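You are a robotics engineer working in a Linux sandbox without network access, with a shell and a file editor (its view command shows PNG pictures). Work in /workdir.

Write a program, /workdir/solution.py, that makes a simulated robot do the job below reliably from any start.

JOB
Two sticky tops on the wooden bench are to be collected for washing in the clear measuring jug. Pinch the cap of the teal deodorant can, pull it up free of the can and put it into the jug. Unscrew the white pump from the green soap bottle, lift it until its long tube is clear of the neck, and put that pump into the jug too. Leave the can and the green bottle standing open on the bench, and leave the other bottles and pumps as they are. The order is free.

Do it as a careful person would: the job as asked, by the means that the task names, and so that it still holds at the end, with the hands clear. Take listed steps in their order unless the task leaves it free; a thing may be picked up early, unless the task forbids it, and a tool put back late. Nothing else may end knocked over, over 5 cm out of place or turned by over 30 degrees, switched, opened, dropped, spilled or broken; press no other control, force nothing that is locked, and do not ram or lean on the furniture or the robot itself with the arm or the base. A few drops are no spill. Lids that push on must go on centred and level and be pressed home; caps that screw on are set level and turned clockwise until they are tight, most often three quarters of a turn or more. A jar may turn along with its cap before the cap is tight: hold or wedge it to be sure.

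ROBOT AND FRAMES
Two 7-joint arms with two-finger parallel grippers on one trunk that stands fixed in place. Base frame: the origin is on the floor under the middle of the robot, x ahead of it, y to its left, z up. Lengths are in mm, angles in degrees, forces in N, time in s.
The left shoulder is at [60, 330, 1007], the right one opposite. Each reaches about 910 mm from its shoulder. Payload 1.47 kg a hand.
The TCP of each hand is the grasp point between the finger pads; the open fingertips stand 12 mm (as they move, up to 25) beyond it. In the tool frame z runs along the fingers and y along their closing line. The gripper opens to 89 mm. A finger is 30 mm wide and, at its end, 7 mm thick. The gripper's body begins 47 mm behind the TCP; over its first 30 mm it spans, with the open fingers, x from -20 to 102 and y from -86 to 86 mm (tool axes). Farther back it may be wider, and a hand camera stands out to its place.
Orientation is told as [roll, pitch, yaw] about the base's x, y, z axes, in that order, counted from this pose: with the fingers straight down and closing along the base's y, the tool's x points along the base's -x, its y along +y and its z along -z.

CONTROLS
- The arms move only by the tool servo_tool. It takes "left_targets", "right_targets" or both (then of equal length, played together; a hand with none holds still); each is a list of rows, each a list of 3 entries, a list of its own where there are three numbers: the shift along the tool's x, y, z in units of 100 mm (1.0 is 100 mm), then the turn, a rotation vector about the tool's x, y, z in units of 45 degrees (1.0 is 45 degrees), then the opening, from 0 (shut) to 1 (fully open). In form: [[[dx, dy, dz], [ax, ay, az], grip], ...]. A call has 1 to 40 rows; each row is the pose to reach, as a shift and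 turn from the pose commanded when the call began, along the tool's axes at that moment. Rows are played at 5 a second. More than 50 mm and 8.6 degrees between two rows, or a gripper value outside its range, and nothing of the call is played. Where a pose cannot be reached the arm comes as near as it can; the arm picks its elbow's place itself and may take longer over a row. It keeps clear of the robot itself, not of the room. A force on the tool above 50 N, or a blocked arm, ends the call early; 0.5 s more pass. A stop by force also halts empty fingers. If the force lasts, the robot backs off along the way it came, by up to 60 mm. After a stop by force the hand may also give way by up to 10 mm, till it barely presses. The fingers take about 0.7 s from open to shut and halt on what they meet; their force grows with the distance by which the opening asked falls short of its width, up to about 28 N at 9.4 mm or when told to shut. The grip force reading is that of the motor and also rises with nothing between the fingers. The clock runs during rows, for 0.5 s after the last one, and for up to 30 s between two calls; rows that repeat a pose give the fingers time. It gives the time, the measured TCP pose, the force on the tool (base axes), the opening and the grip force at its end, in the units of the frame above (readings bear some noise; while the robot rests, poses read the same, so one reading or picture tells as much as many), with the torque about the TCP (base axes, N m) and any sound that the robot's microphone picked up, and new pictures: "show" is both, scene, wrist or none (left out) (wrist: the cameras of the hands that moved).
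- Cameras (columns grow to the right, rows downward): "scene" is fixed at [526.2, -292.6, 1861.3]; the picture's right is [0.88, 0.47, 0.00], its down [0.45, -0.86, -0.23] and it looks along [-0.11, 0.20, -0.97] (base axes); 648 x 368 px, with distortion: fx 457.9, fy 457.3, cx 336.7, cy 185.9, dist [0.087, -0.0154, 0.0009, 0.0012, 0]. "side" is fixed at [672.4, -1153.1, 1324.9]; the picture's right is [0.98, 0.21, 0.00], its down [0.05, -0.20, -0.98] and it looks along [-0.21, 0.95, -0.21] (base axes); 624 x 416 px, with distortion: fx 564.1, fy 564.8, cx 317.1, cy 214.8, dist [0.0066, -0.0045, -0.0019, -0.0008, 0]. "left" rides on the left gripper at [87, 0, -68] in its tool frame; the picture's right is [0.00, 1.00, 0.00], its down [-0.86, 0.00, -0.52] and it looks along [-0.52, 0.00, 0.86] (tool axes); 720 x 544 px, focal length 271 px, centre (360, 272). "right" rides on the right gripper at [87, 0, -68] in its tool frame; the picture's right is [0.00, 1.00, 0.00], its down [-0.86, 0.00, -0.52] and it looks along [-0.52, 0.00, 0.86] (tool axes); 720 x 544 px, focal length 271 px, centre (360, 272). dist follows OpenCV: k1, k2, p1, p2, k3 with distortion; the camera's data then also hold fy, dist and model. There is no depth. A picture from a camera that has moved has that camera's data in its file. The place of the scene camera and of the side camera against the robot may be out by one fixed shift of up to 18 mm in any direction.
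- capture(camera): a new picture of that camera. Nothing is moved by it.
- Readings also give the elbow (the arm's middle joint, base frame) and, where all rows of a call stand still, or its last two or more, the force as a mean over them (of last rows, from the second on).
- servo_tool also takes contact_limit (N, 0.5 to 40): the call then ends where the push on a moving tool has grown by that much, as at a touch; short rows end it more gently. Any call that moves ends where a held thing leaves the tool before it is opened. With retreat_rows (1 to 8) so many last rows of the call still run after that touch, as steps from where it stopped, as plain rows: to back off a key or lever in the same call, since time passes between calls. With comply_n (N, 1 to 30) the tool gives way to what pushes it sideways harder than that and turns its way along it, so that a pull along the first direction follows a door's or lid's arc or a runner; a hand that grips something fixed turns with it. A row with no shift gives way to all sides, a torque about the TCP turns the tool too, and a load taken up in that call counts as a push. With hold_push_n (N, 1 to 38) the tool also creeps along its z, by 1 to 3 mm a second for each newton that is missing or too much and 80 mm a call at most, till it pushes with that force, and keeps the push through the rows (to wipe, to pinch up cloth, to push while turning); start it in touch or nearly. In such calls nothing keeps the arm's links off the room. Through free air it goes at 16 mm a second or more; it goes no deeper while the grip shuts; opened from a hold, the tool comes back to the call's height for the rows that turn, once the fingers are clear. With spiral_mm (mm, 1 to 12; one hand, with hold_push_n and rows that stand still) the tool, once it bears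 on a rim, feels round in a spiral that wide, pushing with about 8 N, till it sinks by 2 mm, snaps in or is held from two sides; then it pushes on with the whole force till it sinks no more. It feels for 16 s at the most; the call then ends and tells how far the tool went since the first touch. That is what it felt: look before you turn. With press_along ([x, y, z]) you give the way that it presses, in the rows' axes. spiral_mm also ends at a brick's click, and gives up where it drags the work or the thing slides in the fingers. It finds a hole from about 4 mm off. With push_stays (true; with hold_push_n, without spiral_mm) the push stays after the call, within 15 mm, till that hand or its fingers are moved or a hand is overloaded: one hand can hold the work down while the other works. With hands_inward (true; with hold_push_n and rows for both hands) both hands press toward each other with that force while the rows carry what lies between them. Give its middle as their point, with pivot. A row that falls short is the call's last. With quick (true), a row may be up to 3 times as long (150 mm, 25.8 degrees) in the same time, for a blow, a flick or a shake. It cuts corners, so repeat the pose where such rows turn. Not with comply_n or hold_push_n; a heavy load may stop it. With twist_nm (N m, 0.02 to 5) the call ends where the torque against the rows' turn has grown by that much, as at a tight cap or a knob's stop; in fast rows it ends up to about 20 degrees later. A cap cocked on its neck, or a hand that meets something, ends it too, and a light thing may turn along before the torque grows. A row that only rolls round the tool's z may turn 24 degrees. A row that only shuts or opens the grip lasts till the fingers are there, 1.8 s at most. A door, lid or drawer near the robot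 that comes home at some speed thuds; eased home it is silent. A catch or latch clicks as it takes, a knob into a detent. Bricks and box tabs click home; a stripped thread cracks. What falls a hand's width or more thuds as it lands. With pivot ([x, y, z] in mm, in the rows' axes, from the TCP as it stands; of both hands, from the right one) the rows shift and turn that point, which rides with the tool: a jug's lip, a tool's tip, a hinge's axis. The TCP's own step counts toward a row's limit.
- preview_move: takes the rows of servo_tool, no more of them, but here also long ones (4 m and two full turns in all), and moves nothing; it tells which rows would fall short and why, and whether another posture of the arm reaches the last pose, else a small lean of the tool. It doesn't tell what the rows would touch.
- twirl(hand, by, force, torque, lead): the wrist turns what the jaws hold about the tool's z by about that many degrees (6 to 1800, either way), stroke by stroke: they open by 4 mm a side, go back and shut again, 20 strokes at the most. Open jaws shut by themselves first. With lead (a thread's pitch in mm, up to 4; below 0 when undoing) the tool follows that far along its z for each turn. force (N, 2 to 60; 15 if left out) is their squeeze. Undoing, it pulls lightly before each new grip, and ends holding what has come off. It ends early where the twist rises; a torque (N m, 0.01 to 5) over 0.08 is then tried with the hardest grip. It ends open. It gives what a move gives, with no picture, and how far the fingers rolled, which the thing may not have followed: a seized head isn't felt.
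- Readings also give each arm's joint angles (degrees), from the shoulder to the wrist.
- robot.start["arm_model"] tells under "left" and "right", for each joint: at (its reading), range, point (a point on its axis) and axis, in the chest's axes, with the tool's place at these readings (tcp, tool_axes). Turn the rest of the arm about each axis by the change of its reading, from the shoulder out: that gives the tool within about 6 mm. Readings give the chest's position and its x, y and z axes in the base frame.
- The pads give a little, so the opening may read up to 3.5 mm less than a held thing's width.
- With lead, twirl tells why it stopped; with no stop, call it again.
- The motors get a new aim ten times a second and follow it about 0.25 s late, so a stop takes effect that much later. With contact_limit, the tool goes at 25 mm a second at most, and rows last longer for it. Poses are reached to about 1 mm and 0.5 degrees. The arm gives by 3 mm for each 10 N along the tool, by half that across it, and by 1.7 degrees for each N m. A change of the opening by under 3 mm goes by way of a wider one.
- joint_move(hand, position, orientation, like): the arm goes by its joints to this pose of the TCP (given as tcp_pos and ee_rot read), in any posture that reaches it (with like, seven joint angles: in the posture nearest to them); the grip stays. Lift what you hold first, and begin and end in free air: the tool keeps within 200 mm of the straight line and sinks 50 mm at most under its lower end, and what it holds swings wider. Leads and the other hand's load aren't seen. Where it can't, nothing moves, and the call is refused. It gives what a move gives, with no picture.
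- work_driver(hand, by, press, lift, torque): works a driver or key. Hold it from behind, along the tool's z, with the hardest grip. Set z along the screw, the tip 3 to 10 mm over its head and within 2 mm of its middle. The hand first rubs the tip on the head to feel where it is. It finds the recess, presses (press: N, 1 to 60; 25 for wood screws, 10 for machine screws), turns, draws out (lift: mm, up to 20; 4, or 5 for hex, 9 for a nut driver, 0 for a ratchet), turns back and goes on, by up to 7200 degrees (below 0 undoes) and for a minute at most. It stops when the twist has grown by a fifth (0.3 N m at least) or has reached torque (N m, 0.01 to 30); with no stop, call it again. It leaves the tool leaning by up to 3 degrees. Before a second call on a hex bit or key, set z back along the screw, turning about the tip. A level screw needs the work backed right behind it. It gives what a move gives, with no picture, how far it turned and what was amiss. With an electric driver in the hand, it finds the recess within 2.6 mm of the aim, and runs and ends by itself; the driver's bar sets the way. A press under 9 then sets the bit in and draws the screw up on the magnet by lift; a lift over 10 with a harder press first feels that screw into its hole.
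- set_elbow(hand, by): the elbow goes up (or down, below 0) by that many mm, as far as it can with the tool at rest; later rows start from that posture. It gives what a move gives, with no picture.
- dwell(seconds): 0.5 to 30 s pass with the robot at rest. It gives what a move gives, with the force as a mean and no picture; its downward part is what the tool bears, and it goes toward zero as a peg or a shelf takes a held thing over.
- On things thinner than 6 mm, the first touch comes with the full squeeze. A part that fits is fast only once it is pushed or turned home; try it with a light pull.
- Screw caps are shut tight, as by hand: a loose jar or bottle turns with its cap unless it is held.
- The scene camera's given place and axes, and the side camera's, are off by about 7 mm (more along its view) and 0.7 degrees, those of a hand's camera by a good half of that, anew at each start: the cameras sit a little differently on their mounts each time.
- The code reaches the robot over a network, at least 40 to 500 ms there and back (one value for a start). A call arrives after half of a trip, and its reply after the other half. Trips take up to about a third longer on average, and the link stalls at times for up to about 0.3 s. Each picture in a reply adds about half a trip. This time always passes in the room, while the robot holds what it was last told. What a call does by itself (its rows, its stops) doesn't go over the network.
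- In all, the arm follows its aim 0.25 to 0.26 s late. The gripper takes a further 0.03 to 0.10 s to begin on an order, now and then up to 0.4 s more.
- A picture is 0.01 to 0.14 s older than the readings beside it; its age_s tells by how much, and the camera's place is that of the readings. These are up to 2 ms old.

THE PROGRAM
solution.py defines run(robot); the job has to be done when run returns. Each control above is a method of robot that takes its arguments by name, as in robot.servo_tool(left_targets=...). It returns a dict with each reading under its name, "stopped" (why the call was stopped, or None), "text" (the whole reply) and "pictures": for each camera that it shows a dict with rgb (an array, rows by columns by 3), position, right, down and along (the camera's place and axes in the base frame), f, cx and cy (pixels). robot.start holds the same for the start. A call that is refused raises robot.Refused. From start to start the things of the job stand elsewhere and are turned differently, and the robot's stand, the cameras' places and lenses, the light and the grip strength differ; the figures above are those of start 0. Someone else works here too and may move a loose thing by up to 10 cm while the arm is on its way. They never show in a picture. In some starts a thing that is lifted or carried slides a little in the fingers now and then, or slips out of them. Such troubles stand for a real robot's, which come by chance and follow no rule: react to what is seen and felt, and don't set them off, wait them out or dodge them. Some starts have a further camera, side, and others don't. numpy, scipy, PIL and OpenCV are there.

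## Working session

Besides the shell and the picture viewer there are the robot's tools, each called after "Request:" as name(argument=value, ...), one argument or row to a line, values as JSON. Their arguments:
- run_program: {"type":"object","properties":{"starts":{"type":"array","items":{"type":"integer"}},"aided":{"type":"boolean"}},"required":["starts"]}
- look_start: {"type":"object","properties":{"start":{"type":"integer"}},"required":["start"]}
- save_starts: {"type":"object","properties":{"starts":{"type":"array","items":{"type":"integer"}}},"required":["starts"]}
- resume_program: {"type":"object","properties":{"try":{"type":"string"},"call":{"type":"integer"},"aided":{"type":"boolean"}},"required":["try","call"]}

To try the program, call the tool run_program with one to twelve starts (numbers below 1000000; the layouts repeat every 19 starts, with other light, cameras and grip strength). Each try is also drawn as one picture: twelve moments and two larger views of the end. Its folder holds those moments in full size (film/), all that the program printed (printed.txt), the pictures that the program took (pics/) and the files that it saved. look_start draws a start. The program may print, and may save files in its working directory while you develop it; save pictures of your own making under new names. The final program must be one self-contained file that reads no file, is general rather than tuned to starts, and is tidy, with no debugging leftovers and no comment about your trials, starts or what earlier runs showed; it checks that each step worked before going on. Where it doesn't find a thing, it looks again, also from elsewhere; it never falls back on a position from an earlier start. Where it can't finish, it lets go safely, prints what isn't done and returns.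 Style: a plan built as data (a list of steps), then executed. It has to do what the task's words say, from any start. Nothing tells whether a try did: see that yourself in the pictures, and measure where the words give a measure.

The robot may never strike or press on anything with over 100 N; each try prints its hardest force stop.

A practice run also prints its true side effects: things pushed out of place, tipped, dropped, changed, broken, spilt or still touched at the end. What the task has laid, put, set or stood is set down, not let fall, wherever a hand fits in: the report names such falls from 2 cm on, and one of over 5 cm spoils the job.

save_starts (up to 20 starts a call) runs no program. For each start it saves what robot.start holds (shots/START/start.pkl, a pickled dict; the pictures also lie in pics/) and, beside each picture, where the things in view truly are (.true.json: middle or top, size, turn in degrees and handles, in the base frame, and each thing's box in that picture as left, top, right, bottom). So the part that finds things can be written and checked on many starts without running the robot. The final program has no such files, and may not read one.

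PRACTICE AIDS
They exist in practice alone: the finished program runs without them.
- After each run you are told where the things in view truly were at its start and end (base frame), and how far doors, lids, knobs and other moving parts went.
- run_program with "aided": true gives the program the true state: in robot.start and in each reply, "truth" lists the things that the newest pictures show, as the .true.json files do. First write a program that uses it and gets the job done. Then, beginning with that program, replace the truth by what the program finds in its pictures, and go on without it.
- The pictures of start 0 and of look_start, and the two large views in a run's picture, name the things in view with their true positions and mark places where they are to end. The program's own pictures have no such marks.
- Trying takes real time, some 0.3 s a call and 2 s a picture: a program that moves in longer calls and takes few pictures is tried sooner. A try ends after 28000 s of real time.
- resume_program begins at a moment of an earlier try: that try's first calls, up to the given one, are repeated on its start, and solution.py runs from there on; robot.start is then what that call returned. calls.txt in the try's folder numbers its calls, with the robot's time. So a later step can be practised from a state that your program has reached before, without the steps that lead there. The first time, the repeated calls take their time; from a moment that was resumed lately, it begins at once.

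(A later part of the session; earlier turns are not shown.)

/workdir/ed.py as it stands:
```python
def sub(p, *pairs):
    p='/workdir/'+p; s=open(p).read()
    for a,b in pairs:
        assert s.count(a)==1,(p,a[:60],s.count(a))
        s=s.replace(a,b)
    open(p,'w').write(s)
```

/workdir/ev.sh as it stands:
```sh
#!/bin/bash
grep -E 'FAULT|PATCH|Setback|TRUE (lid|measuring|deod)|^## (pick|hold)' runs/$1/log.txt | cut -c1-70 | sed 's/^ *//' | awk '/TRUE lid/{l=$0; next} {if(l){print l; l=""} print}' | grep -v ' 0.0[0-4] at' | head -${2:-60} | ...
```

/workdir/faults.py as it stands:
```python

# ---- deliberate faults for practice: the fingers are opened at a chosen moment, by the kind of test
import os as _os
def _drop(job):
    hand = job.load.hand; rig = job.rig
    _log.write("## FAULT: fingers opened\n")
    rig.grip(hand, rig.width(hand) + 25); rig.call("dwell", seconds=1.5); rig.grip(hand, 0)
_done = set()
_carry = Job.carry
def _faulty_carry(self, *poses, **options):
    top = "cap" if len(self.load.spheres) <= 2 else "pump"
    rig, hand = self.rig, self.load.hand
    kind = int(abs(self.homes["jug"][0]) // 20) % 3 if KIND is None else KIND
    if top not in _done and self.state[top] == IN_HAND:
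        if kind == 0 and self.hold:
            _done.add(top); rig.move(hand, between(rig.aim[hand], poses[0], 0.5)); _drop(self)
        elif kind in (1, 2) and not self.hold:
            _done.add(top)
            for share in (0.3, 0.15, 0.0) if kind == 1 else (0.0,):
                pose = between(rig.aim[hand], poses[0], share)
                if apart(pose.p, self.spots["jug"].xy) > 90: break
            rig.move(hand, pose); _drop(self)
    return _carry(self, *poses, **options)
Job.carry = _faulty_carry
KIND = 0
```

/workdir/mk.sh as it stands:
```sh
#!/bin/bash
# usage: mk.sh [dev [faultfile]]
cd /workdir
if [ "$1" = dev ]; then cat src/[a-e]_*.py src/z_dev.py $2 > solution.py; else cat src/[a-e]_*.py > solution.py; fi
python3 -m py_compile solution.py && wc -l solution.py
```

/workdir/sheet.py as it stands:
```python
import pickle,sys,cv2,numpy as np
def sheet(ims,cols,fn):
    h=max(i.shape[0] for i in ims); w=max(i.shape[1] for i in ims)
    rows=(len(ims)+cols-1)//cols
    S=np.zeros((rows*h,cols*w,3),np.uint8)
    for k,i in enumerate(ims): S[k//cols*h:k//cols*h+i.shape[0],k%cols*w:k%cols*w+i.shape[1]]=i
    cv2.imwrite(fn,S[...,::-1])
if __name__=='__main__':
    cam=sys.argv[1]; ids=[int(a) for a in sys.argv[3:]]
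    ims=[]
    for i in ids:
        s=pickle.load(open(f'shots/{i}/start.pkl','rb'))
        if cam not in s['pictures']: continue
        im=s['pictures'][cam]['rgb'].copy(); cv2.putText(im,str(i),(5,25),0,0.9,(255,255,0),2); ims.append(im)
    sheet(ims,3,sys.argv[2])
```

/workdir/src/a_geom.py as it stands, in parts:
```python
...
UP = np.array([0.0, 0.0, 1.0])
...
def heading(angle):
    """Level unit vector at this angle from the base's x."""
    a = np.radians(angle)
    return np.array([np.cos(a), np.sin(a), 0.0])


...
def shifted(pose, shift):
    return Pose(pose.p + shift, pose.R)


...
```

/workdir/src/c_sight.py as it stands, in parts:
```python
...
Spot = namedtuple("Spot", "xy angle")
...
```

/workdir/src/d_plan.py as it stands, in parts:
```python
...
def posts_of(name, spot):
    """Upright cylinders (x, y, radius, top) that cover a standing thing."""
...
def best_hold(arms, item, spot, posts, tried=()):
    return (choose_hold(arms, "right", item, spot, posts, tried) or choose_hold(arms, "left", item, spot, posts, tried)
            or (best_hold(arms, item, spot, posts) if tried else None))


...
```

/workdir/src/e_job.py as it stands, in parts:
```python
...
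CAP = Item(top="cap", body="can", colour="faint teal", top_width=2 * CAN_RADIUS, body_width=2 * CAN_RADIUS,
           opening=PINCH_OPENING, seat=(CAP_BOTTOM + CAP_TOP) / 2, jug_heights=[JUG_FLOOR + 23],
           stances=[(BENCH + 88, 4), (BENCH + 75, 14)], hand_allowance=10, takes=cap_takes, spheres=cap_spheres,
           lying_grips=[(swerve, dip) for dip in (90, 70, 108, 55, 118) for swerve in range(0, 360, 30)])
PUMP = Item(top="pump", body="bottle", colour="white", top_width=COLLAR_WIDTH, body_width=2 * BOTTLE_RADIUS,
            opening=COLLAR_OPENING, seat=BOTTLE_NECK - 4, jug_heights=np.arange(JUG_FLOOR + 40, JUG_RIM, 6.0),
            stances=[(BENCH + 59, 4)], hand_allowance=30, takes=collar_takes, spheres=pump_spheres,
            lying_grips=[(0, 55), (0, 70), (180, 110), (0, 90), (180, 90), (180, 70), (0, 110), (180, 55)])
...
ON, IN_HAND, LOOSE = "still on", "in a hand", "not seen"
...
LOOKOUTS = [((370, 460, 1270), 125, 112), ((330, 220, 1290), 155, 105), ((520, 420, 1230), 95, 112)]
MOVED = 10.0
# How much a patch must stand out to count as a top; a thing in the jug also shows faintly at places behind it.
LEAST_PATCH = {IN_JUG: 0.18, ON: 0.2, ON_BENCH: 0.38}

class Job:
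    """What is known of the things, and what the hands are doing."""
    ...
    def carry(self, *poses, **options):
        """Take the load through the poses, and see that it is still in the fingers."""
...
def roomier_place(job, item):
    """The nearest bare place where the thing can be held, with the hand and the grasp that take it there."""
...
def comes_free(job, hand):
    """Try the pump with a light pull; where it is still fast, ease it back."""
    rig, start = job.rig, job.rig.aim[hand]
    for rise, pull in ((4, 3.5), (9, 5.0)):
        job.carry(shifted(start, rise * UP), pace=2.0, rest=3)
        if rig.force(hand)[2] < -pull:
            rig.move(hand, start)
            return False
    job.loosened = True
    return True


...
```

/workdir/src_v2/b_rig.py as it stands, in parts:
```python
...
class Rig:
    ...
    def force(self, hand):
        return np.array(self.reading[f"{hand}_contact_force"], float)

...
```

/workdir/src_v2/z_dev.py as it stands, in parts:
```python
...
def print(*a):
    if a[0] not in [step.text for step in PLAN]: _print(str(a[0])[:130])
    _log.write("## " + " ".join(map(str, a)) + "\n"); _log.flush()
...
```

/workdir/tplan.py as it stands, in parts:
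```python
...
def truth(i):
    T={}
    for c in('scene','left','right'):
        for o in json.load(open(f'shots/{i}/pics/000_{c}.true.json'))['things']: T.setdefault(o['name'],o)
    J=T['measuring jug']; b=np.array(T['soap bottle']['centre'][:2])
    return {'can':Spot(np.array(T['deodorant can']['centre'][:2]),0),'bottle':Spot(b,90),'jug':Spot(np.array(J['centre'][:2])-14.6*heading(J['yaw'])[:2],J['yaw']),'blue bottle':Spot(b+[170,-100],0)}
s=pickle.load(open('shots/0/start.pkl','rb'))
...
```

```bash
cd /workdir && python3 - <<'E'
from ed import sub
sub('src/e_job.py',
('''    for rise, pull in ((4, 3.5), (9, 5.0)):
        job.carry(shifted(start, rise * UP), pace=2.0, rest=3)
        if rig.force(hand)[2] < -pull:
''','''    for rise in (4, 9, 14):
        job.carry(shifted(start, rise * UP), pace=2.0, rest=3)
        if rig.force(hand)[2] < -FAST_PULL:
'''),
('''MOVED = 10.0
''','''MOVED = 10.0
FAST_PULL = 3.5
'''))
E
sed -i 's/^KIND = 0/KIND = 1/' faults.py; ./mk.sh dev faults.py; for s in 0 12 3 8; do echo "== $s"; grep -E 'FAULT|Setback|done|Done' runs/011_start$s/log.txt | cut -c1-90 | uniq -c | head -8; done
```

```text
1507 solution.py
== 0
      1 ## FAULT: fingers opened
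      1 ## Setback: the left hand has lost what it carried.
      1 ## FAULT: fingers opened
      1 ## Setback: the left hand has lost what it carried.
      1 ## Done: the cap is in the jug.
      1 ## Done: the pump is in the jug.
== 12
      1 ## FAULT: fingers opened
      1 ## Setback: the left hand has lost what it carried.
      5 ## Setback: can't find the cap.
      1 ## FAULT: fingers opened
      1 ## Setback: the left hand has lost what it carried.
      1 ## Setback: the left hand was stopped on its way (fell short).
      1 ## Not done: the cap is not seen.
      1 ## Done: the pump is in the jug.
== 3
      1 ## FAULT: fingers opened
      1 ## Setback: the left hand has lost what it carried.
      5 ## Setback: there is no room to pick up the cap.
      1 ## FAULT: fingers opened
      1 ## Setback: the left hand has lost what it carried.
      1 ## Not done: the cap is not seen.
      1 ## Done: the pump is in the jug.
== 8
      1 ## FAULT: fingers opened
      1 ## Setback: the left hand has lost what it carried.
      5 ## Setback: the place is out of reach.
      1 ## FAULT: fingers opened
      1 ## Setback: the left hand has lost what it carried.
      1 ## Not done: the cap is not seen.
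      1 ## Done: the pump is in the jug.
```

Request:
run_program(
  starts=[0,12,3,8,6,17],
  aided=true,
)

```text
start 0: the program ran to its end; ended at 283 s after 179 calls; force stops 0; side effects: none; picture: runs/016_start0/film.png
truly, at the start (base frame, mm): deodorant can middle [655.0, -259.0, 927.0], turned 15.0 degrees; lid middle [655.0, -259.0, 994.0], turned 15.0 degrees; measuring jug middle [412.0, -52.0, 922.0], turned 72.0 degrees; soap bottle middle [500.0, 130.0, 906.0], turned 90.0 degrees; soap pump middle [500.0, 130.0, 915.0], turned 90.0 degrees; soap pump head middle [500.0, 137.0, 990.0], slid to -0.0 (shut 0.0, open 12.0)
truly, at the end (base frame, mm): deodorant can middle [654.0, -259.0, 927.0], turned 15.0 degrees; lid middle [513.0, -35.0, 871.0], turned 33.0 degrees; measuring jug middle [412.0, -52.0, 922.0], turned 72.0 degrees; soap bottle middle [500.0, 129.0, 906.0], turned 90.0 degrees; soap pump middle [470.0, -28.0, 932.0], turned 94.0 degrees
truly, parts that move: soap pump head slides from 0 (shut) to 12 (open) mm: -0 at the start, -0 to -0 on the way, -0 at the end; second drawer chest drawer slides from 0 (shut) to 575 (open) mm: 0 at the start, 0 to 0 on the way, 0 at the end; pump sleeve turns from 0 (shut) to 360 (open) degrees: -0 at the start, -0 to -0 on the way, 0 at the end
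Setback: the left hand has lost what it carried.
Setback: there is no room to pick up the cap.
Setback: there is no room to pick up the cap.
Setback: there is no room to pick up the cap.
Setback: there is no room to pick up the cap.
Setback: there is no room to pick up the cap.
Setback: there is no room to pick up the cap.
Setback: there is no room to pick up the cap.
Setback: the left hand has lost what it carried.
Setback: there is no room to pick up the pump.
Setback: there is no room to pick up the pump.
Setback: there is no room to pick up the pump.
Setback: there is no room to pick up the pump.
Setback: there is no room to pick up the pump.
Setback: there is no room to pick up the pump.
Setback: there is no room to pick up the pump.
Not done: the cap is not seen.
Not done: the pump is not seen.

start 12: the program ran to its end; ended at 448 s after 247 calls; force stops 0; side effects: none; picture: runs/016_start12/film.png
truly, at the start (base frame, mm): deodorant can middle [479.0, -315.0, 927.0], turned 106.0 degrees; lid middle [479.0, -315.0, 994.0], turned 106.0 degrees; measuring jug middle [487.0, 58.0, 922.0], turned -120.0 degrees; soap bottle middle [500.0, 230.0, 906.0], turned 90.0 degrees; soap pump middle [500.0, 230.0, 915.0], turned 90.0 degrees; soap pump head middle [500.0, 237.0, 990.0], slid to -0.0 (shut 0.0, open 12.0)
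truly, at the end (base frame, mm): deodorant can middle [477.0, -315.0, 927.0], turned 107.0 degrees; lid middle [474.0, 75.0, 875.0], turned -68.0 degrees; measuring jug middle [487.0, 59.0, 922.0], turned -119.0 degrees; soap bottle middle [501.0, 228.0, 906.0], turned 88.0 degrees; soap pump middle [511.0, 44.0, 951.0], turned 136.0 degrees
truly, parts that move: soap pump head slides from 0 (shut) to 12 (open) mm: -0 at the start, -0 to -0 on the way, -0 at the end; second drawer chest drawer slides from 0 (shut) to 575 (open) mm: 0 at the start, 0 to 0 on the way, 0 at the end; pump sleeve turns from 0 (shut) to 360 (open) degrees: 0 at the start, -3.8 to 0 on the way, -3.8 at the end; right soap cupboard door turns from 0 (shut) to 108 (open) degrees: 0 at the start, 0 to 0 on the way, 0 at the end; pump sleeve turns from 0 (shut) to 360 (open) degrees: 0 at the start, 0 to 0 on the way, 0 at the end; pump sleeve turns from 0 (shut) to 360 (open) degrees: -0 at the start, -0 to -0 on the way, -0 at the end; pump sleeve turns from 0 (shut) to 360 (open) degrees: 0 at the start, 0 to 0 on the way, 0 at the end; pump sleeve turns from 0 (shut) to 360 (open) degrees: -0.9 at the start, -0.9 to -0.9 on the way, -0.9 at the end
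Setback: the left hand has lost what it carried.
Setback: can't find the cap.
Setback: can't find the cap.
Setback: can't find the cap.
Setback: can't find the cap.
Setback: can't find the cap.
Setback: can't find the cap.
Setback: can't find the cap.
Setback: the left hand has lost what it carried.
Not done: the cap is let go but not seen.
Done: the pump is in the jug.

start 3: the program ran to its end; ended at 140 s after 102 calls; force stops 0; side effects: none; picture: runs/016_start3/film.png
truly, at the start (base frame, mm): deodorant can middle [696.0, -231.0, 927.0], turned -125.0 degrees; lid middle [696.0, -231.0, 994.0], turned -125.0 degrees; measuring jug middle [502.0, 32.0, 922.0], turned 64.0 degrees; soap bottle middle [500.0, 180.0, 906.0], turned 90.0 degrees; soap pump middle [500.0, 180.0, 915.0], turned 90.0 degrees; soap pump head middle [500.0, 187.0, 990.0], slid to -0.0 (shut 0.0, open 12.0); soap bottle middle [670.0, 80.0, 906.0], turned -90.0 degrees
truly, at the end (base frame, mm): deodorant can middle [696.0, -230.0, 927.0], turned -125.0 degrees; lid middle [546.0, 107.0, 875.0], turned -145.0 degrees; measuring jug middle [555.0, 115.0, 922.0], turned 65.0 degrees; soap bottle middle [500.0, 180.0, 906.0], turned 90.0 degrees; soap pump middle [500.0, 180.0, 915.0], turned 90.0 degrees; soap pump head middle [500.0, 187.0, 990.0], slid to -0.0 (shut 0.0, open 12.0)
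truly, parts that move: soap pump head slides from 0 (shut) to 12 (open) mm: -0 at the start, -0 to -0 on the way, -0 at the end; pump sleeve turns from 0 (shut) to 360 (open) degrees: -0 at the start, -0 to -0 on the way, 0 at the end; pump sleeve turns from 0 (shut) to 360 (open) degrees: 0 at the start, 0 to 0 on the way, 0 at the end; pump sleeve turns from 0 (shut) to 360 (open) degrees: -0 at the start, -0 to -0 on the way, -0 at the end
Setback: the left hand has lost what it carried.
Setback: there is no room to hold the bottle.
Setback: there is no room to hold the bottle.
Setback: there is no room to hold the bottle.
Setback: there is no room to hold the bottle.
Setback: there is no room to hold the bottle.
Setback: there is no room to hold the bottle.
Setback: there is no room to hold the bottle.
Setback: there is no room to hold the bottle.
Done: the cap is in the jug.
Not done: the pump is still on.

start 8: the program ran to its end; ended at 362 s after 237 calls; force stops 0; side effects: green bottle/cap on the floor; picture: runs/016_start8/film.png
truly, at the start (base frame, mm): deodorant can middle [721.0, -203.0, 927.0], turned 84.0 degrees; lid middle [721.0, -203.0, 994.0], turned 84.0 degrees; measuring jug middle [546.0, -143.0, 922.0], turned 93.0 degrees; soap bottle middle [500.0, 180.0, 906.0], turned 90.0 degrees; soap pump middle [500.0, 180.0, 915.0], turned 90.0 degrees; soap pump head middle [500.0, 187.0, 990.0], slid to -0.0 (shut 0.0, open 12.0)
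truly, at the end (base frame, mm): deodorant can middle [721.0, -203.0, 927.0], turned 85.0 degrees; lid middle [688.0, 6.0, 874.0], turned -174.0 degrees; measuring jug middle [546.0, -143.0, 922.0], turned 93.0 degrees; soap bottle middle [503.0, 182.0, 906.0], turned 88.0 degrees; soap pump middle [324.0, 212.0, 16.0], turned -67.0 degrees
truly, parts that move: soap pump head slides from 0 (shut) to 12 (open) mm: -0 at the start, -0 to -0 on the way, -0 at the end; pump sleeve turns from 0 (shut) to 360 (open) degrees: -0 at the start, -0 to -0 on the way, -0 at the end; pump sleeve turns from 0 (shut) to 360 (open) degrees: 0 at the start, 0 to 0 on the way, 0 at the end; pump sleeve turns from 0 (shut) to 360 (open) degrees: -0 at the start, -0 to -0 on the way, -0 at the end; pump sleeve turns from 0 (shut) to 360 (open) degrees: 0 at the start, 0 to 0 on the way, 0 at the end; pump sleeve turns from 0 (shut) to 360 (open) degrees: 0 at the start, 0 to 0 on the way, 0 at the end
Setback: the left hand has lost what it carried.
Setback: there is no room to pick up the cap.
Setback: there is no room to pick up the cap.
Setback: there is no room to pick up the cap.
Setback: there is no room to pick up the cap.
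Setback: there is no room to pick up the cap.
Setback: there is no room to pick up the cap.
Setback: there is no room to pick up the cap.
Setback: the left hand has lost what it carried.
Setback: the pump is not seen where it lay.
Setback: the pump is not seen where it lay.
Setback: the pump is not seen where it lay.
Setback: the pump is not seen where it lay.
Setback: the pump is not seen where it lay.
Setback: the pump is not seen where it lay.
Setback: the pump is not seen where it lay.
Not done: the cap is not seen.
Not done: the pump is not seen.

start 6: the program ran to its end; ended at 388 s after 245 calls; force stops 0; side effects: deodorant can/cap on the floor; picture: runs/016_start6/film.png
truly, at the start (base frame, mm): deodorant can middle [510.0, -109.0, 927.0], turned 72.0 degrees; lid middle [510.0, -109.0, 994.0], turned 72.0 degrees; measuring jug middle [443.0, 51.0, 922.0], turned 93.0 degrees; soap bottle middle [550.0, 180.0, 906.0], turned 90.0 degrees; soap pump middle [550.0, 180.0, 915.0], turned 90.0 degrees; soap pump head middle [550.0, 187.0, 990.0], slid to -0.0 (shut 0.0, open 12.0)
truly, at the end (base frame, mm): deodorant can middle [509.0, -109.0, 927.0], turned 72.0 degrees; lid middle [1085.0, -809.0, 24.0], turned 177.0 degrees; measuring jug middle [443.0, 51.0, 922.0], turned 92.0 degrees; soap bottle middle [573.0, 202.0, 906.0], turned 90.0 degrees; soap pump middle [434.0, 71.0, 935.0], turned 16.0 degrees
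truly, parts that move: soap pump head slides from 0 (shut) to 12 (open) mm: -0 at the start, -0 to -0 on the way, -0 at the end; top drawer chest drawer slides from 0 (shut) to 575 (open) mm: 0 at the start, 0 to 0 on the way, 0 at the end; pump sleeve turns from 0 (shut) to 360 (open) degrees: 0 at the start, 0 to 5.2 on the way, 4.7 at the end; second drawer chest drawer slides from 0 (shut) to 575 (open) mm: 0 at the start, 0 to 0 on the way, 0 at the end; cleaning cupboard drawer slides from 0 (shut) to 575 (open) mm: 0 at the start, 0 to 0 on the way, 0 at the end
Setback: the left hand has lost what it carried.
Setback: the fingers closed to 57 mm, which is not the cap.
Setback: the fingers closed to 62 mm, which is not the cap.
Setback: can't find the cap.
Setback: can't find the cap.
Setback: can't find the cap.
Setback: can't find the cap.
Setback: can't find the cap.
Setback: the left hand has lost what it carried.
Not done: the cap is not seen.
Done: the pump is in the jug.

start 17: the program ran to its end; ended at 283 s after 164 calls; force stops 0; side effects: none; picture: runs/016_start17/film.png
truly, at the start (base frame, mm): deodorant can middle [612.0, -409.0, 927.0], turned 56.0 degrees; lid middle [612.0, -409.0, 994.0], turned 56.0 degrees; measuring jug middle [511.0, -17.0, 922.0], turned 153.0 degrees; soap bottle middle [550.0, 130.0, 906.0], turned 90.0 degrees; soap pump middle [550.0, 130.0, 915.0], turned 90.0 degrees; soap pump head middle [550.0, 137.0, 990.0], slid to -0.0 (shut 0.0, open 12.0)
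truly, at the end (base frame, mm): deodorant can middle [591.0, -388.0, 927.0], turned 56.0 degrees; lid middle [542.0, -23.0, 875.0], turned 103.0 degrees; measuring jug middle [511.0, -17.0, 922.0], turned 153.0 degrees; soap bottle middle [550.0, 129.0, 906.0], turned 90.0 degrees; soap pump middle [640.0, 148.0, 932.0], turned -26.0 degrees
truly, parts that move: soap pump head slides from 0 (shut) to 12 (open) mm: -0 at the start, -0 to -0 on the way, -0 at the end; top drawer chest drawer slides from 0 (shut) to 575 (open) mm: 0 at the start, 0 to 0 on the way, 0 at the end; pump sleeve turns from 0 (shut) to 360 (open) degrees: 0 at the start, 0 to 0.5 on the way, 0.5 at the end; second drawer chest drawer slides from 0 (shut) to 575 (open) mm: 0 at the start, 0 to 0 on the way, 0 at the end; cleaning cupboard drawer slides from 0 (shut) to 575 (open) mm: 0 at the start, 0 to 0 on the way, 0 at the end
Setback: the right hand has lost what it carried.
Setback: the left hand has lost what it carried.
Done: the cap is in the jug.
Done: the pump is in the jug.
```

```bash
cd /workdir && grep -n -B12 -A6 'TRUE measuring' runs/016_start3/log.txt | tail -24 | grep -v capture | sed 's/ M [^ ]* / /; s/servo //' | cut -c1-150; echo; cat tplan.py; for s in 0 12 8 6 17; do echo "== $s"; ./ev.sh 016_start$s 34; done
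```

```text
--
55-      SEEN jug 496.0,21.4 63; blue bottle 677.9,95.0 -180
56-      PATCH faint teal n373 0.03 at 512,11
57-32 t58 l p 621.9,-125.0,1093.3 r 2,33,125 F 0.1,-0.1,-0.4 w 48.0 q 27,27,12,73,8,49,-23 | -0,0,-1 w 88.8 
58-      TRUE lid 627,-133,1078 yaw -121.0 tilt 15
59-      TRUE soap pump 800,220,915 yaw -170.0 tilt 0
60-## FAULT: fingers opened
61-33 t60 l p 622.0,-125.0,1093.4 r 2,33,125 F 0.4,-0.4,0.2 w 72.8 q 27,27,12,73,8,49,-23 | 0,-0,0 w 88.8 ['heard: thud']
62-      TRUE lid 542,-47,871 yaw -152.0 tilt 180
63-34 t62 dwell r p 369.8,-459.8,1270.3 r 0,-22,55 F 0.1,-1.1,0.4 w 88.8 q -41,-18,0,86,24,112,93 | -0,-0,0 w 72.8 
64-35 t64 l p 622.0,-125.0,1093.4 r 2,33,125 F 0.1,0.3,-0.3 w 0.0 q 27,27,12,73,8,49,-23 | 0,-0,-0 w 88.8 
65-36 t67 l p 497.8,18.1,1060.0 r 0,0,135 F 0.1,-0.2,-0.1 w 0.0 q 28,12,8,87,-2,81,-8 | 0,-0,0 w 88.8 
66:      TRUE measuring jug 510,41,922 yaw 65.0 tilt 0
67-      TRUE soap bottle 800,220,906 yaw -170.0 tilt 0
68-## Setback: the left hand has lost what it carried.
69-37 t70 l p 497.7,17.8,1059.8 r 0,0,135 F -0.4,-0.1,-0.5 w 70.2 q 28,12,8,87,-2,81,-8 | 0,0,-0 w 88.8 
70:      TRUE measuring jug 549,102,922 yaw 65.0 tilt 0
71-38 t72 l p 497.9,18.1,1113.6 r 0,0,135 F 0.0,0.9,-0.7 w 70.2 q 29,14,8,76,-2,91,-8 | 1,-0,-0 w 88.8 
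72-39 t75 joint l p 369.8,460.1,1270.3 r 0,-22,-55 F -0.3,-0.1,0.2 w 70.2 q -40,-18,-1,87,24,111,93 | 0,1,-1 w 88.8 
73-40 t77 l p 369.7,460.2,1270.1 r 0,-22,-55 F 0.0,-0.2,-0.3 w 88.9 q -40,-18,-1,87,24,111,93 | -0,-0,-0 w 88.8 
74-## look where the cap has gone

import pickle,json,time,sys,glob
for f in sorted(glob.glob('src/[a-e]_*.py')): exec(open(f).read())
np.set_printoptions(precision=0,suppress=True,linewidth=200)
def truth(i):
    T={}
    for c in('scene','left','right'):
        for o in json.load(open(f'shots/{i}/pics/000_{c}.true.json'))['things']: T.setdefault(o['name'],o)
    J=T['measuring jug']; b=np.array(T['soap bottle']['centre'][:2])
    return {'can':Spot(np.array(T['deodorant can']['centre'][:2]),0),'bottle':Spot(b,90),'jug':Spot(np.array(J['centre'][:2])-14.6*heading(J['yaw'])[:2],J['yaw']),'blue bottle':Spot(b+[170,-100],0)}
s=pickle.load(open('shots/0/start.pkl','rb'))
arms={h:Arm(s['arm_model'][h],np.array(s['chest position']),s['chest axes']) for h in HANDS}
def show(h):
    if h is None: return 'None'
    z=h.grasp.R[:,2]; t=h.take.grasp.R
    return f'{h.holder} az {bearing(z):.0f} z {h.grasp.p[2]:.0f} room {h.room:.0f} top x {bearing(t[:,0]):.0f} dip {np.degrees(np.arcsin(min(1,-t[2,2]))):.0f}'
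if __name__=='__main__':
  for h in HANDS:
    for (x,y,z),az,dip in LOOKOUTS: print(h,arms[h].postures(Pose(np.array([x,SIDE[h]*y,z],float),facing(SIDE[h]*az,dip))))
  for i in range(19):
    T=truth(i); out=[]
    for item in (CAP,PUMP):
        t=time.time(); P=[p for n,sp in T.items() if n!=item.body for p in posts_of(n,sp)]
        out.append(show(best_hold(arms,item,T[item.body],P))+f' {time.time()-t:.1f}s')
    print(i,' | '.join(out))
== 0
deodorant can 655,-259,927 tilt 0|lid 655,-259,994 tilt 0|measuring jug 407,-66,922 tilt 0|hold the can|lid 639,-227,1088 tilt 0|lid 568,-177,1081 tilt 14|FAULT: fingers opened|lid 505,-33,871 tilt 180|! left hand has lost what it carried.|faint teal BENCH 0.99 at 504,-30|pick up the fallen cap|faint teal near 0.94 at 500,-36|!re is no room to pick up the cap.|faint teal BENCH 0.99 at 504,-30|pick up the fallen cap|faint teal near 0.96 at 498,-36|!re is no room to pick up the cap.|faint teal BENCH 0.98 at 504,-30|pick up the fallen cap|faint teal near 0.96 at 499,-37|!re is no room to pick up the cap.|faint teal BENCH 0.99 at 504,-30|pick up the fallen cap|faint teal near 0.95 at 499,-37|!re is no room to pick up the cap.|faint teal BENCH 0.99 at 504,-30|pick up the fallen cap|faint teal near 0.95 at 498,-36|!re is no room to pick up the cap.|faint teal BENCH 1.00 at 504,-30|pick up the fallen cap|faint teal near 0.95 at 499,-36|!re is no room to pick up the cap.|faint teal BENCH 0.99 at 504,-30
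== 12
deodorant can 479,-315,927 tilt 0|lid 479,-315,994 tilt 0|measuring jug 494,71,922 tilt 0|hold the can|lid 471,-286,1096 tilt 0|lid 477,-180,1089 tilt 10|FAULT: fingers opened|lid 423,-30,871 tilt 180|! left hand has lost what it carried.|faint teal BENCH 0.96 at 420,-30|pick up the fallen cap|faint teal near 0.79 at 418,-36|faint teal near 1.00 at 424,-30|lid 399,-36,1120 tilt 180|lid 472,71,875 tilt 180|faint teal BENCH 0.10 at 490,-269|faint teal JUG 0.05 at 477,71|faint teal BENCH 0.19 at 535,-437|faint teal BENCH 0.26 at 472,-529|Setback: can't find the cap.|faint teal BENCH 0.12 at 489,-271|faint teal JUG 0.05 at 478,72|faint teal BENCH 0.20 at 534,-440|faint teal JUG 0.05 at 476,66|faint teal BENCH 0.26 at 472,-528|Setback: can't find the cap.|faint teal BENCH 0.11 at 490,-271|faint teal JUG 0.05 at 477,70|faint teal BENCH 0.21 at 535,-438|faint teal BENCH 0.28 at 471,-529|Setback: can't find the cap.|faint teal BENCH 0.12 at 490,-273|faint teal BENCH 0.19 at 535,-441|faint teal BENCH 0.27 at 471,-531
== 8
deodorant can 721,-203,927 tilt 0|lid 721,-203,994 tilt 0|measuring jug 547,-158,922 tilt 0|hold the can|lid 703,-173,1091 tilt 0|lid 655,-171,1077 tilt 10|FAULT: fingers opened|lid 688,6,874 tilt 90|! left hand has lost what it carried.|faint teal BENCH 0.68 at 681,3|pick up the fallen cap|faint teal near 1.00 at 685,7|!re is no room to pick up the cap.|faint teal BENCH 0.68 at 681,3|pick up the fallen cap|faint teal near 1.00 at 685,7|!re is no room to pick up the cap.|faint teal BENCH 0.70 at 681,3|pick up the fallen cap|faint teal near 1.00 at 685,8|!re is no room to pick up the cap.|faint teal BENCH 0.68 at 680,2|pick up the fallen cap|faint teal near 1.00 at 685,8|!re is no room to pick up the cap.|faint teal BENCH 0.68 at 681,3|pick up the fallen cap|faint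 teal near 1.00 at 685,7|!re is no room to pick up the cap.|faint teal BENCH 0.69 at 680,5|pick up the fallen cap|faint teal near 1.00 at 685,7|!re is no room to pick up the cap.|faint teal BENCH 0.70 at 681,3
== 6
deodorant can 510,-109,927 tilt 0|lid 510,-109,994 tilt 0|measuring jug 444,36,922 tilt 0|hold the can|lid 504,-94,1099 tilt 0|lid 489,-59,1091 tilt 6|FAULT: fingers opened|lid 386,-383,874 tilt 91|! left hand has lost what it carried.|faint teal BENCH 0.99 at 390,-384|pick up the fallen cap|faint teal near 1.00 at 386,-380|faint teal near 0.99 at 386,-380|lid 385,-380,874 tilt 91|! fingers closed to 57 mm, which is not the cap.|faint teal BENCH 0.98 at 387,-381|pick up the fallen cap|faint teal near 1.00 at 385,-378|faint teal near 1.00 at 383,-378|lid 382,-377,874 tilt 93|! fingers closed to 62 mm, which is not the cap.|lid 1085,-809,24 tilt 90|faint teal BENCH 0.12 at 546,-238|faint teal BENCH 0.22 at 552,-178|faint teal BENCH 0.22 at 518,-17|Setback: can't find the cap.|faint teal BENCH 0.13 at 556,-35|faint teal BENCH 0.22 at 551,-178|faint teal JUG 0.05 at 472,19|faint teal BENCH 0.24 at 519,-17|Setback: can't find the cap.|faint teal BENCH 0.12 at 545,-237|faint teal BENCH 0.21 at 551,-178|faint teal JUG 0.08 at 483,13
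== 17
deodorant can 612,-409,927 tilt 0|lid 612,-409,994 tilt 0|measuring jug 524,-24,922 tilt 0|deodorant can 613,-410,930 tilt 0|lid 613,-410,997 tilt 0|deodorant can 591,-388,930 tilt 0|lid 591,-388,997 tilt 0|deodorant can 592,-388,927 tilt 0|lid 592,-388,994 tilt 0|hold the can|lid 624,-369,1102 tilt 0|faint teal JUG 0.11 at 508,-19|lid 592,-265,1096 tilt 0|FAULT: fingers opened|lid 592,-265,871 tilt 0|! right hand has lost what it carried.|faint teal BENCH 0.98 at 592,-266|faint teal ON 0.09 at 597,-399|pick up the fallen cap|faint teal near 1.00 at 590,-268|faint teal near 0.99 at 587,-267|lid 594,-268,1122 tilt 0|faint teal JUG 0.14 at 507,-17|lid 542,-23,875 tilt 0|faint teal JUG 0.70 at 544,-25|faint teal BENCH 0.26 at 724,-368|hold the bottle|faint teal JUG 0.42 at 546,-15|FAULT: fingers opened|! left hand has lost what it carried.|white JUG 0.09 at 532,13|white BENCH 0.38 at 642,147|white ON 0.06 at 557,134|white JUG 0.34 at 487,-26
```

View /workdir/runs/016_start3/film.png

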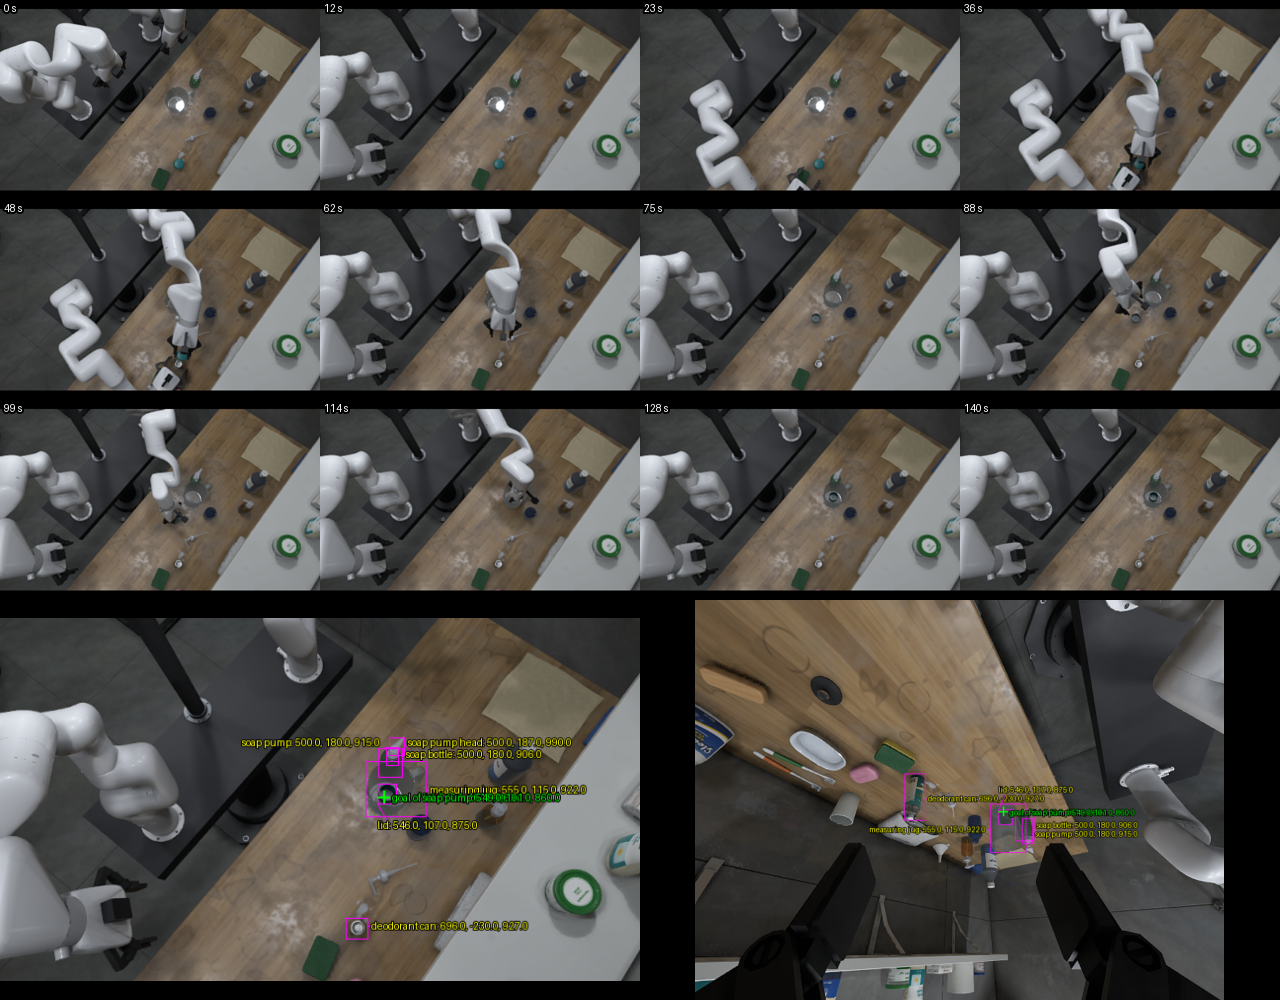

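```bash
cd /workdir && nproc && cat rv.py && cat > tmove.py <<'E'
import sys,types
sys.argv=sys.argv
from tplan import *
import tplan
from multiprocessing import Pool
tplan.bare=lambda views,points: bool(((points[:,0]>345)&(points[:,0]<780)).all())
class J:
    def __init__(s,T,item):
        s.spots=T; s.rig=types.SimpleNamespace(arms=arms); s.state={'cap':ON,'pump':ON}
    posts=Job.posts
    def look(s): return []
def ok_place(T,name):
    own=posts_of(name,T[name]); 
    for n,sp in T.items():
        if n==name: continue
        for a in own:
            for b in posts_of(n,sp):
                if np.hypot(a[0]-b[0],a[1]-b[1])<a[2]+b[2]+3: return False
    return T[name].xy[0]>(385 if name=='jug' else 355)
def case(a):
    name,k=a
    rng=np.random.default_rng(k); i=k%19
    while True:
        T=truth(i); T[name]=Spot(T[name].xy+rng.uniform(50,100)*heading(rng.uniform(0,360))[:2],T[name].angle)
        if ok_place(T,name): break
    out=[]
    for item in (CAP,PUMP):
        j=J(T,item); t=time.time()
        if best_hold(arms,item,T[item.body],j.posts(item.body)): out.append('ok'); continue
        try:
            r=tplan.roomier_place(j,item); out.append(f'move{np.linalg.norm(r[0]):.0f}')
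        except Setback: out.append('FAIL')
        out[-1]+=f' {time.time()-t:.0f}s'
    return name,k,i,out,{n:(int(s.xy[0]),int(s.xy[1]),int(s.angle)) for n,s in T.items()}
if __name__=='__main__':
    import collections
    with Pool(int(sys.argv[2])) as p:
        for name in sys.argv[3:]:
            R=p.map(case,[(name,k) for k in range(int(sys.argv[1]))],1)
            print(name,[dict(collections.Counter(r[3][j].split()[0] for r in R)) for j in (0,1)], 'longest',max(int(o.split()[1][:-1]) for r in R for o in r[3]+['x 0s'] if ' ' in o))
            for r in R:
                if any('FAIL' in o for o in r[3]): print('  ',r[1],r[2],r[3],*r[4].values())
E
time OMP_NUM_THREADS=1 timeout 570 python3 tmove.py 95 $(nproc) jug
```

```text
2
"""Reload the views of a run."""
import pickle,glob,json,sys,time
for f in sorted(glob.glob('/workdir/src/[a-e]_*.py')): exec(open(f).read())
from sheet import sheet
np.set_printoptions(precision=1,suppress=True,linewidth=200)
def metas(run):
    M=pickle.load(open(f'runs/{run}/views.pkl','rb')); files=sorted(f for f in glob.glob(f'runs/{run}/pics/*.png') if 'left' in f or 'right' in f)
    pos=[np.array(json.load(open(f[:-4]+'.json'))['position']) for f in files]; k=2
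    for i,m in enumerate(M):
        if m['n']==0: m['file']=files[0] if np.linalg.norm(pos[0]-m['picture']['position'])<1 else files[1]
        else:
            while np.linalg.norm(pos[k]-m['picture']['position'])>1: k+=1
            m['file']=files[k]; k+=1
    return M[2:]
def mkview(m):
    p=dict(m['picture']); p['rgb']=cv2.imread(m['file'])[...,::-1]; v=View(p,m['shift'],m['spheres'].astype(float)); v.raw=p['rgb']; v.name=m['file'].split('/')[-1][:-4]; return v
def crop(v,centre,size,pts=(),im=None,out=330):
    c=v.project(np.array(centre,float)); r=size*v.focal/np.dot(centre-v.position,v.axes[2]); k=out/(2*r)
    A=np.array([[k,0,-k*(c[0]-r)],[0,k,-k*(c[1]-r)]])
    im=(255*(v.raw/255.)**.65).astype(np.uint8) if im is None else im
    if im.ndim==2: im=(np.dstack([im]*3)*255).astype(np.uint8)
    o=cv2.warpAffine(im,A,(out,out),flags=cv2.INTER_CUBIC)
    for P,col in zip(pts,[(255,0,0),(0,160,255),(255,255,0)]):
        for u in v.project(np.reshape(P,(-1,3))):
            u=A@[*u,1]
            if np.abs(u).max()<5000: cv2.circle(o,(int(round(u[0])),int(round(u[1]))),1,col,-1)
    cv2.putText(o,v.name,(3,14),0,.5,(255,255,0),1); return o
jug [{'ok': 87, 'move30': 2, 'move70': 1, 'move44': 4, 'FAIL': 1}, {'move70': 4, 'ok': 77, 'FAIL': 2, 'move44': 7, 'move30': 4, 'move100': 1}] longest 19
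   3 3 ['ok', 'FAIL 4s'] (696, -231, 0) (500, 180, 90) (500, 72, 64) (670, 80, 0)
   51 13 ['ok', 'FAIL 4s'] (420, -392, 0) (500, 180, 90) (436, 109, -65) (670, 80, 0)
   84 8 ['FAIL 6s', 'ok'] (721, -203, 0) (500, 180, 90) (616, -208, 93) (670, 80, 0)
real	1m38.337s
user	2m56.235s
sys	0m0.862s
```

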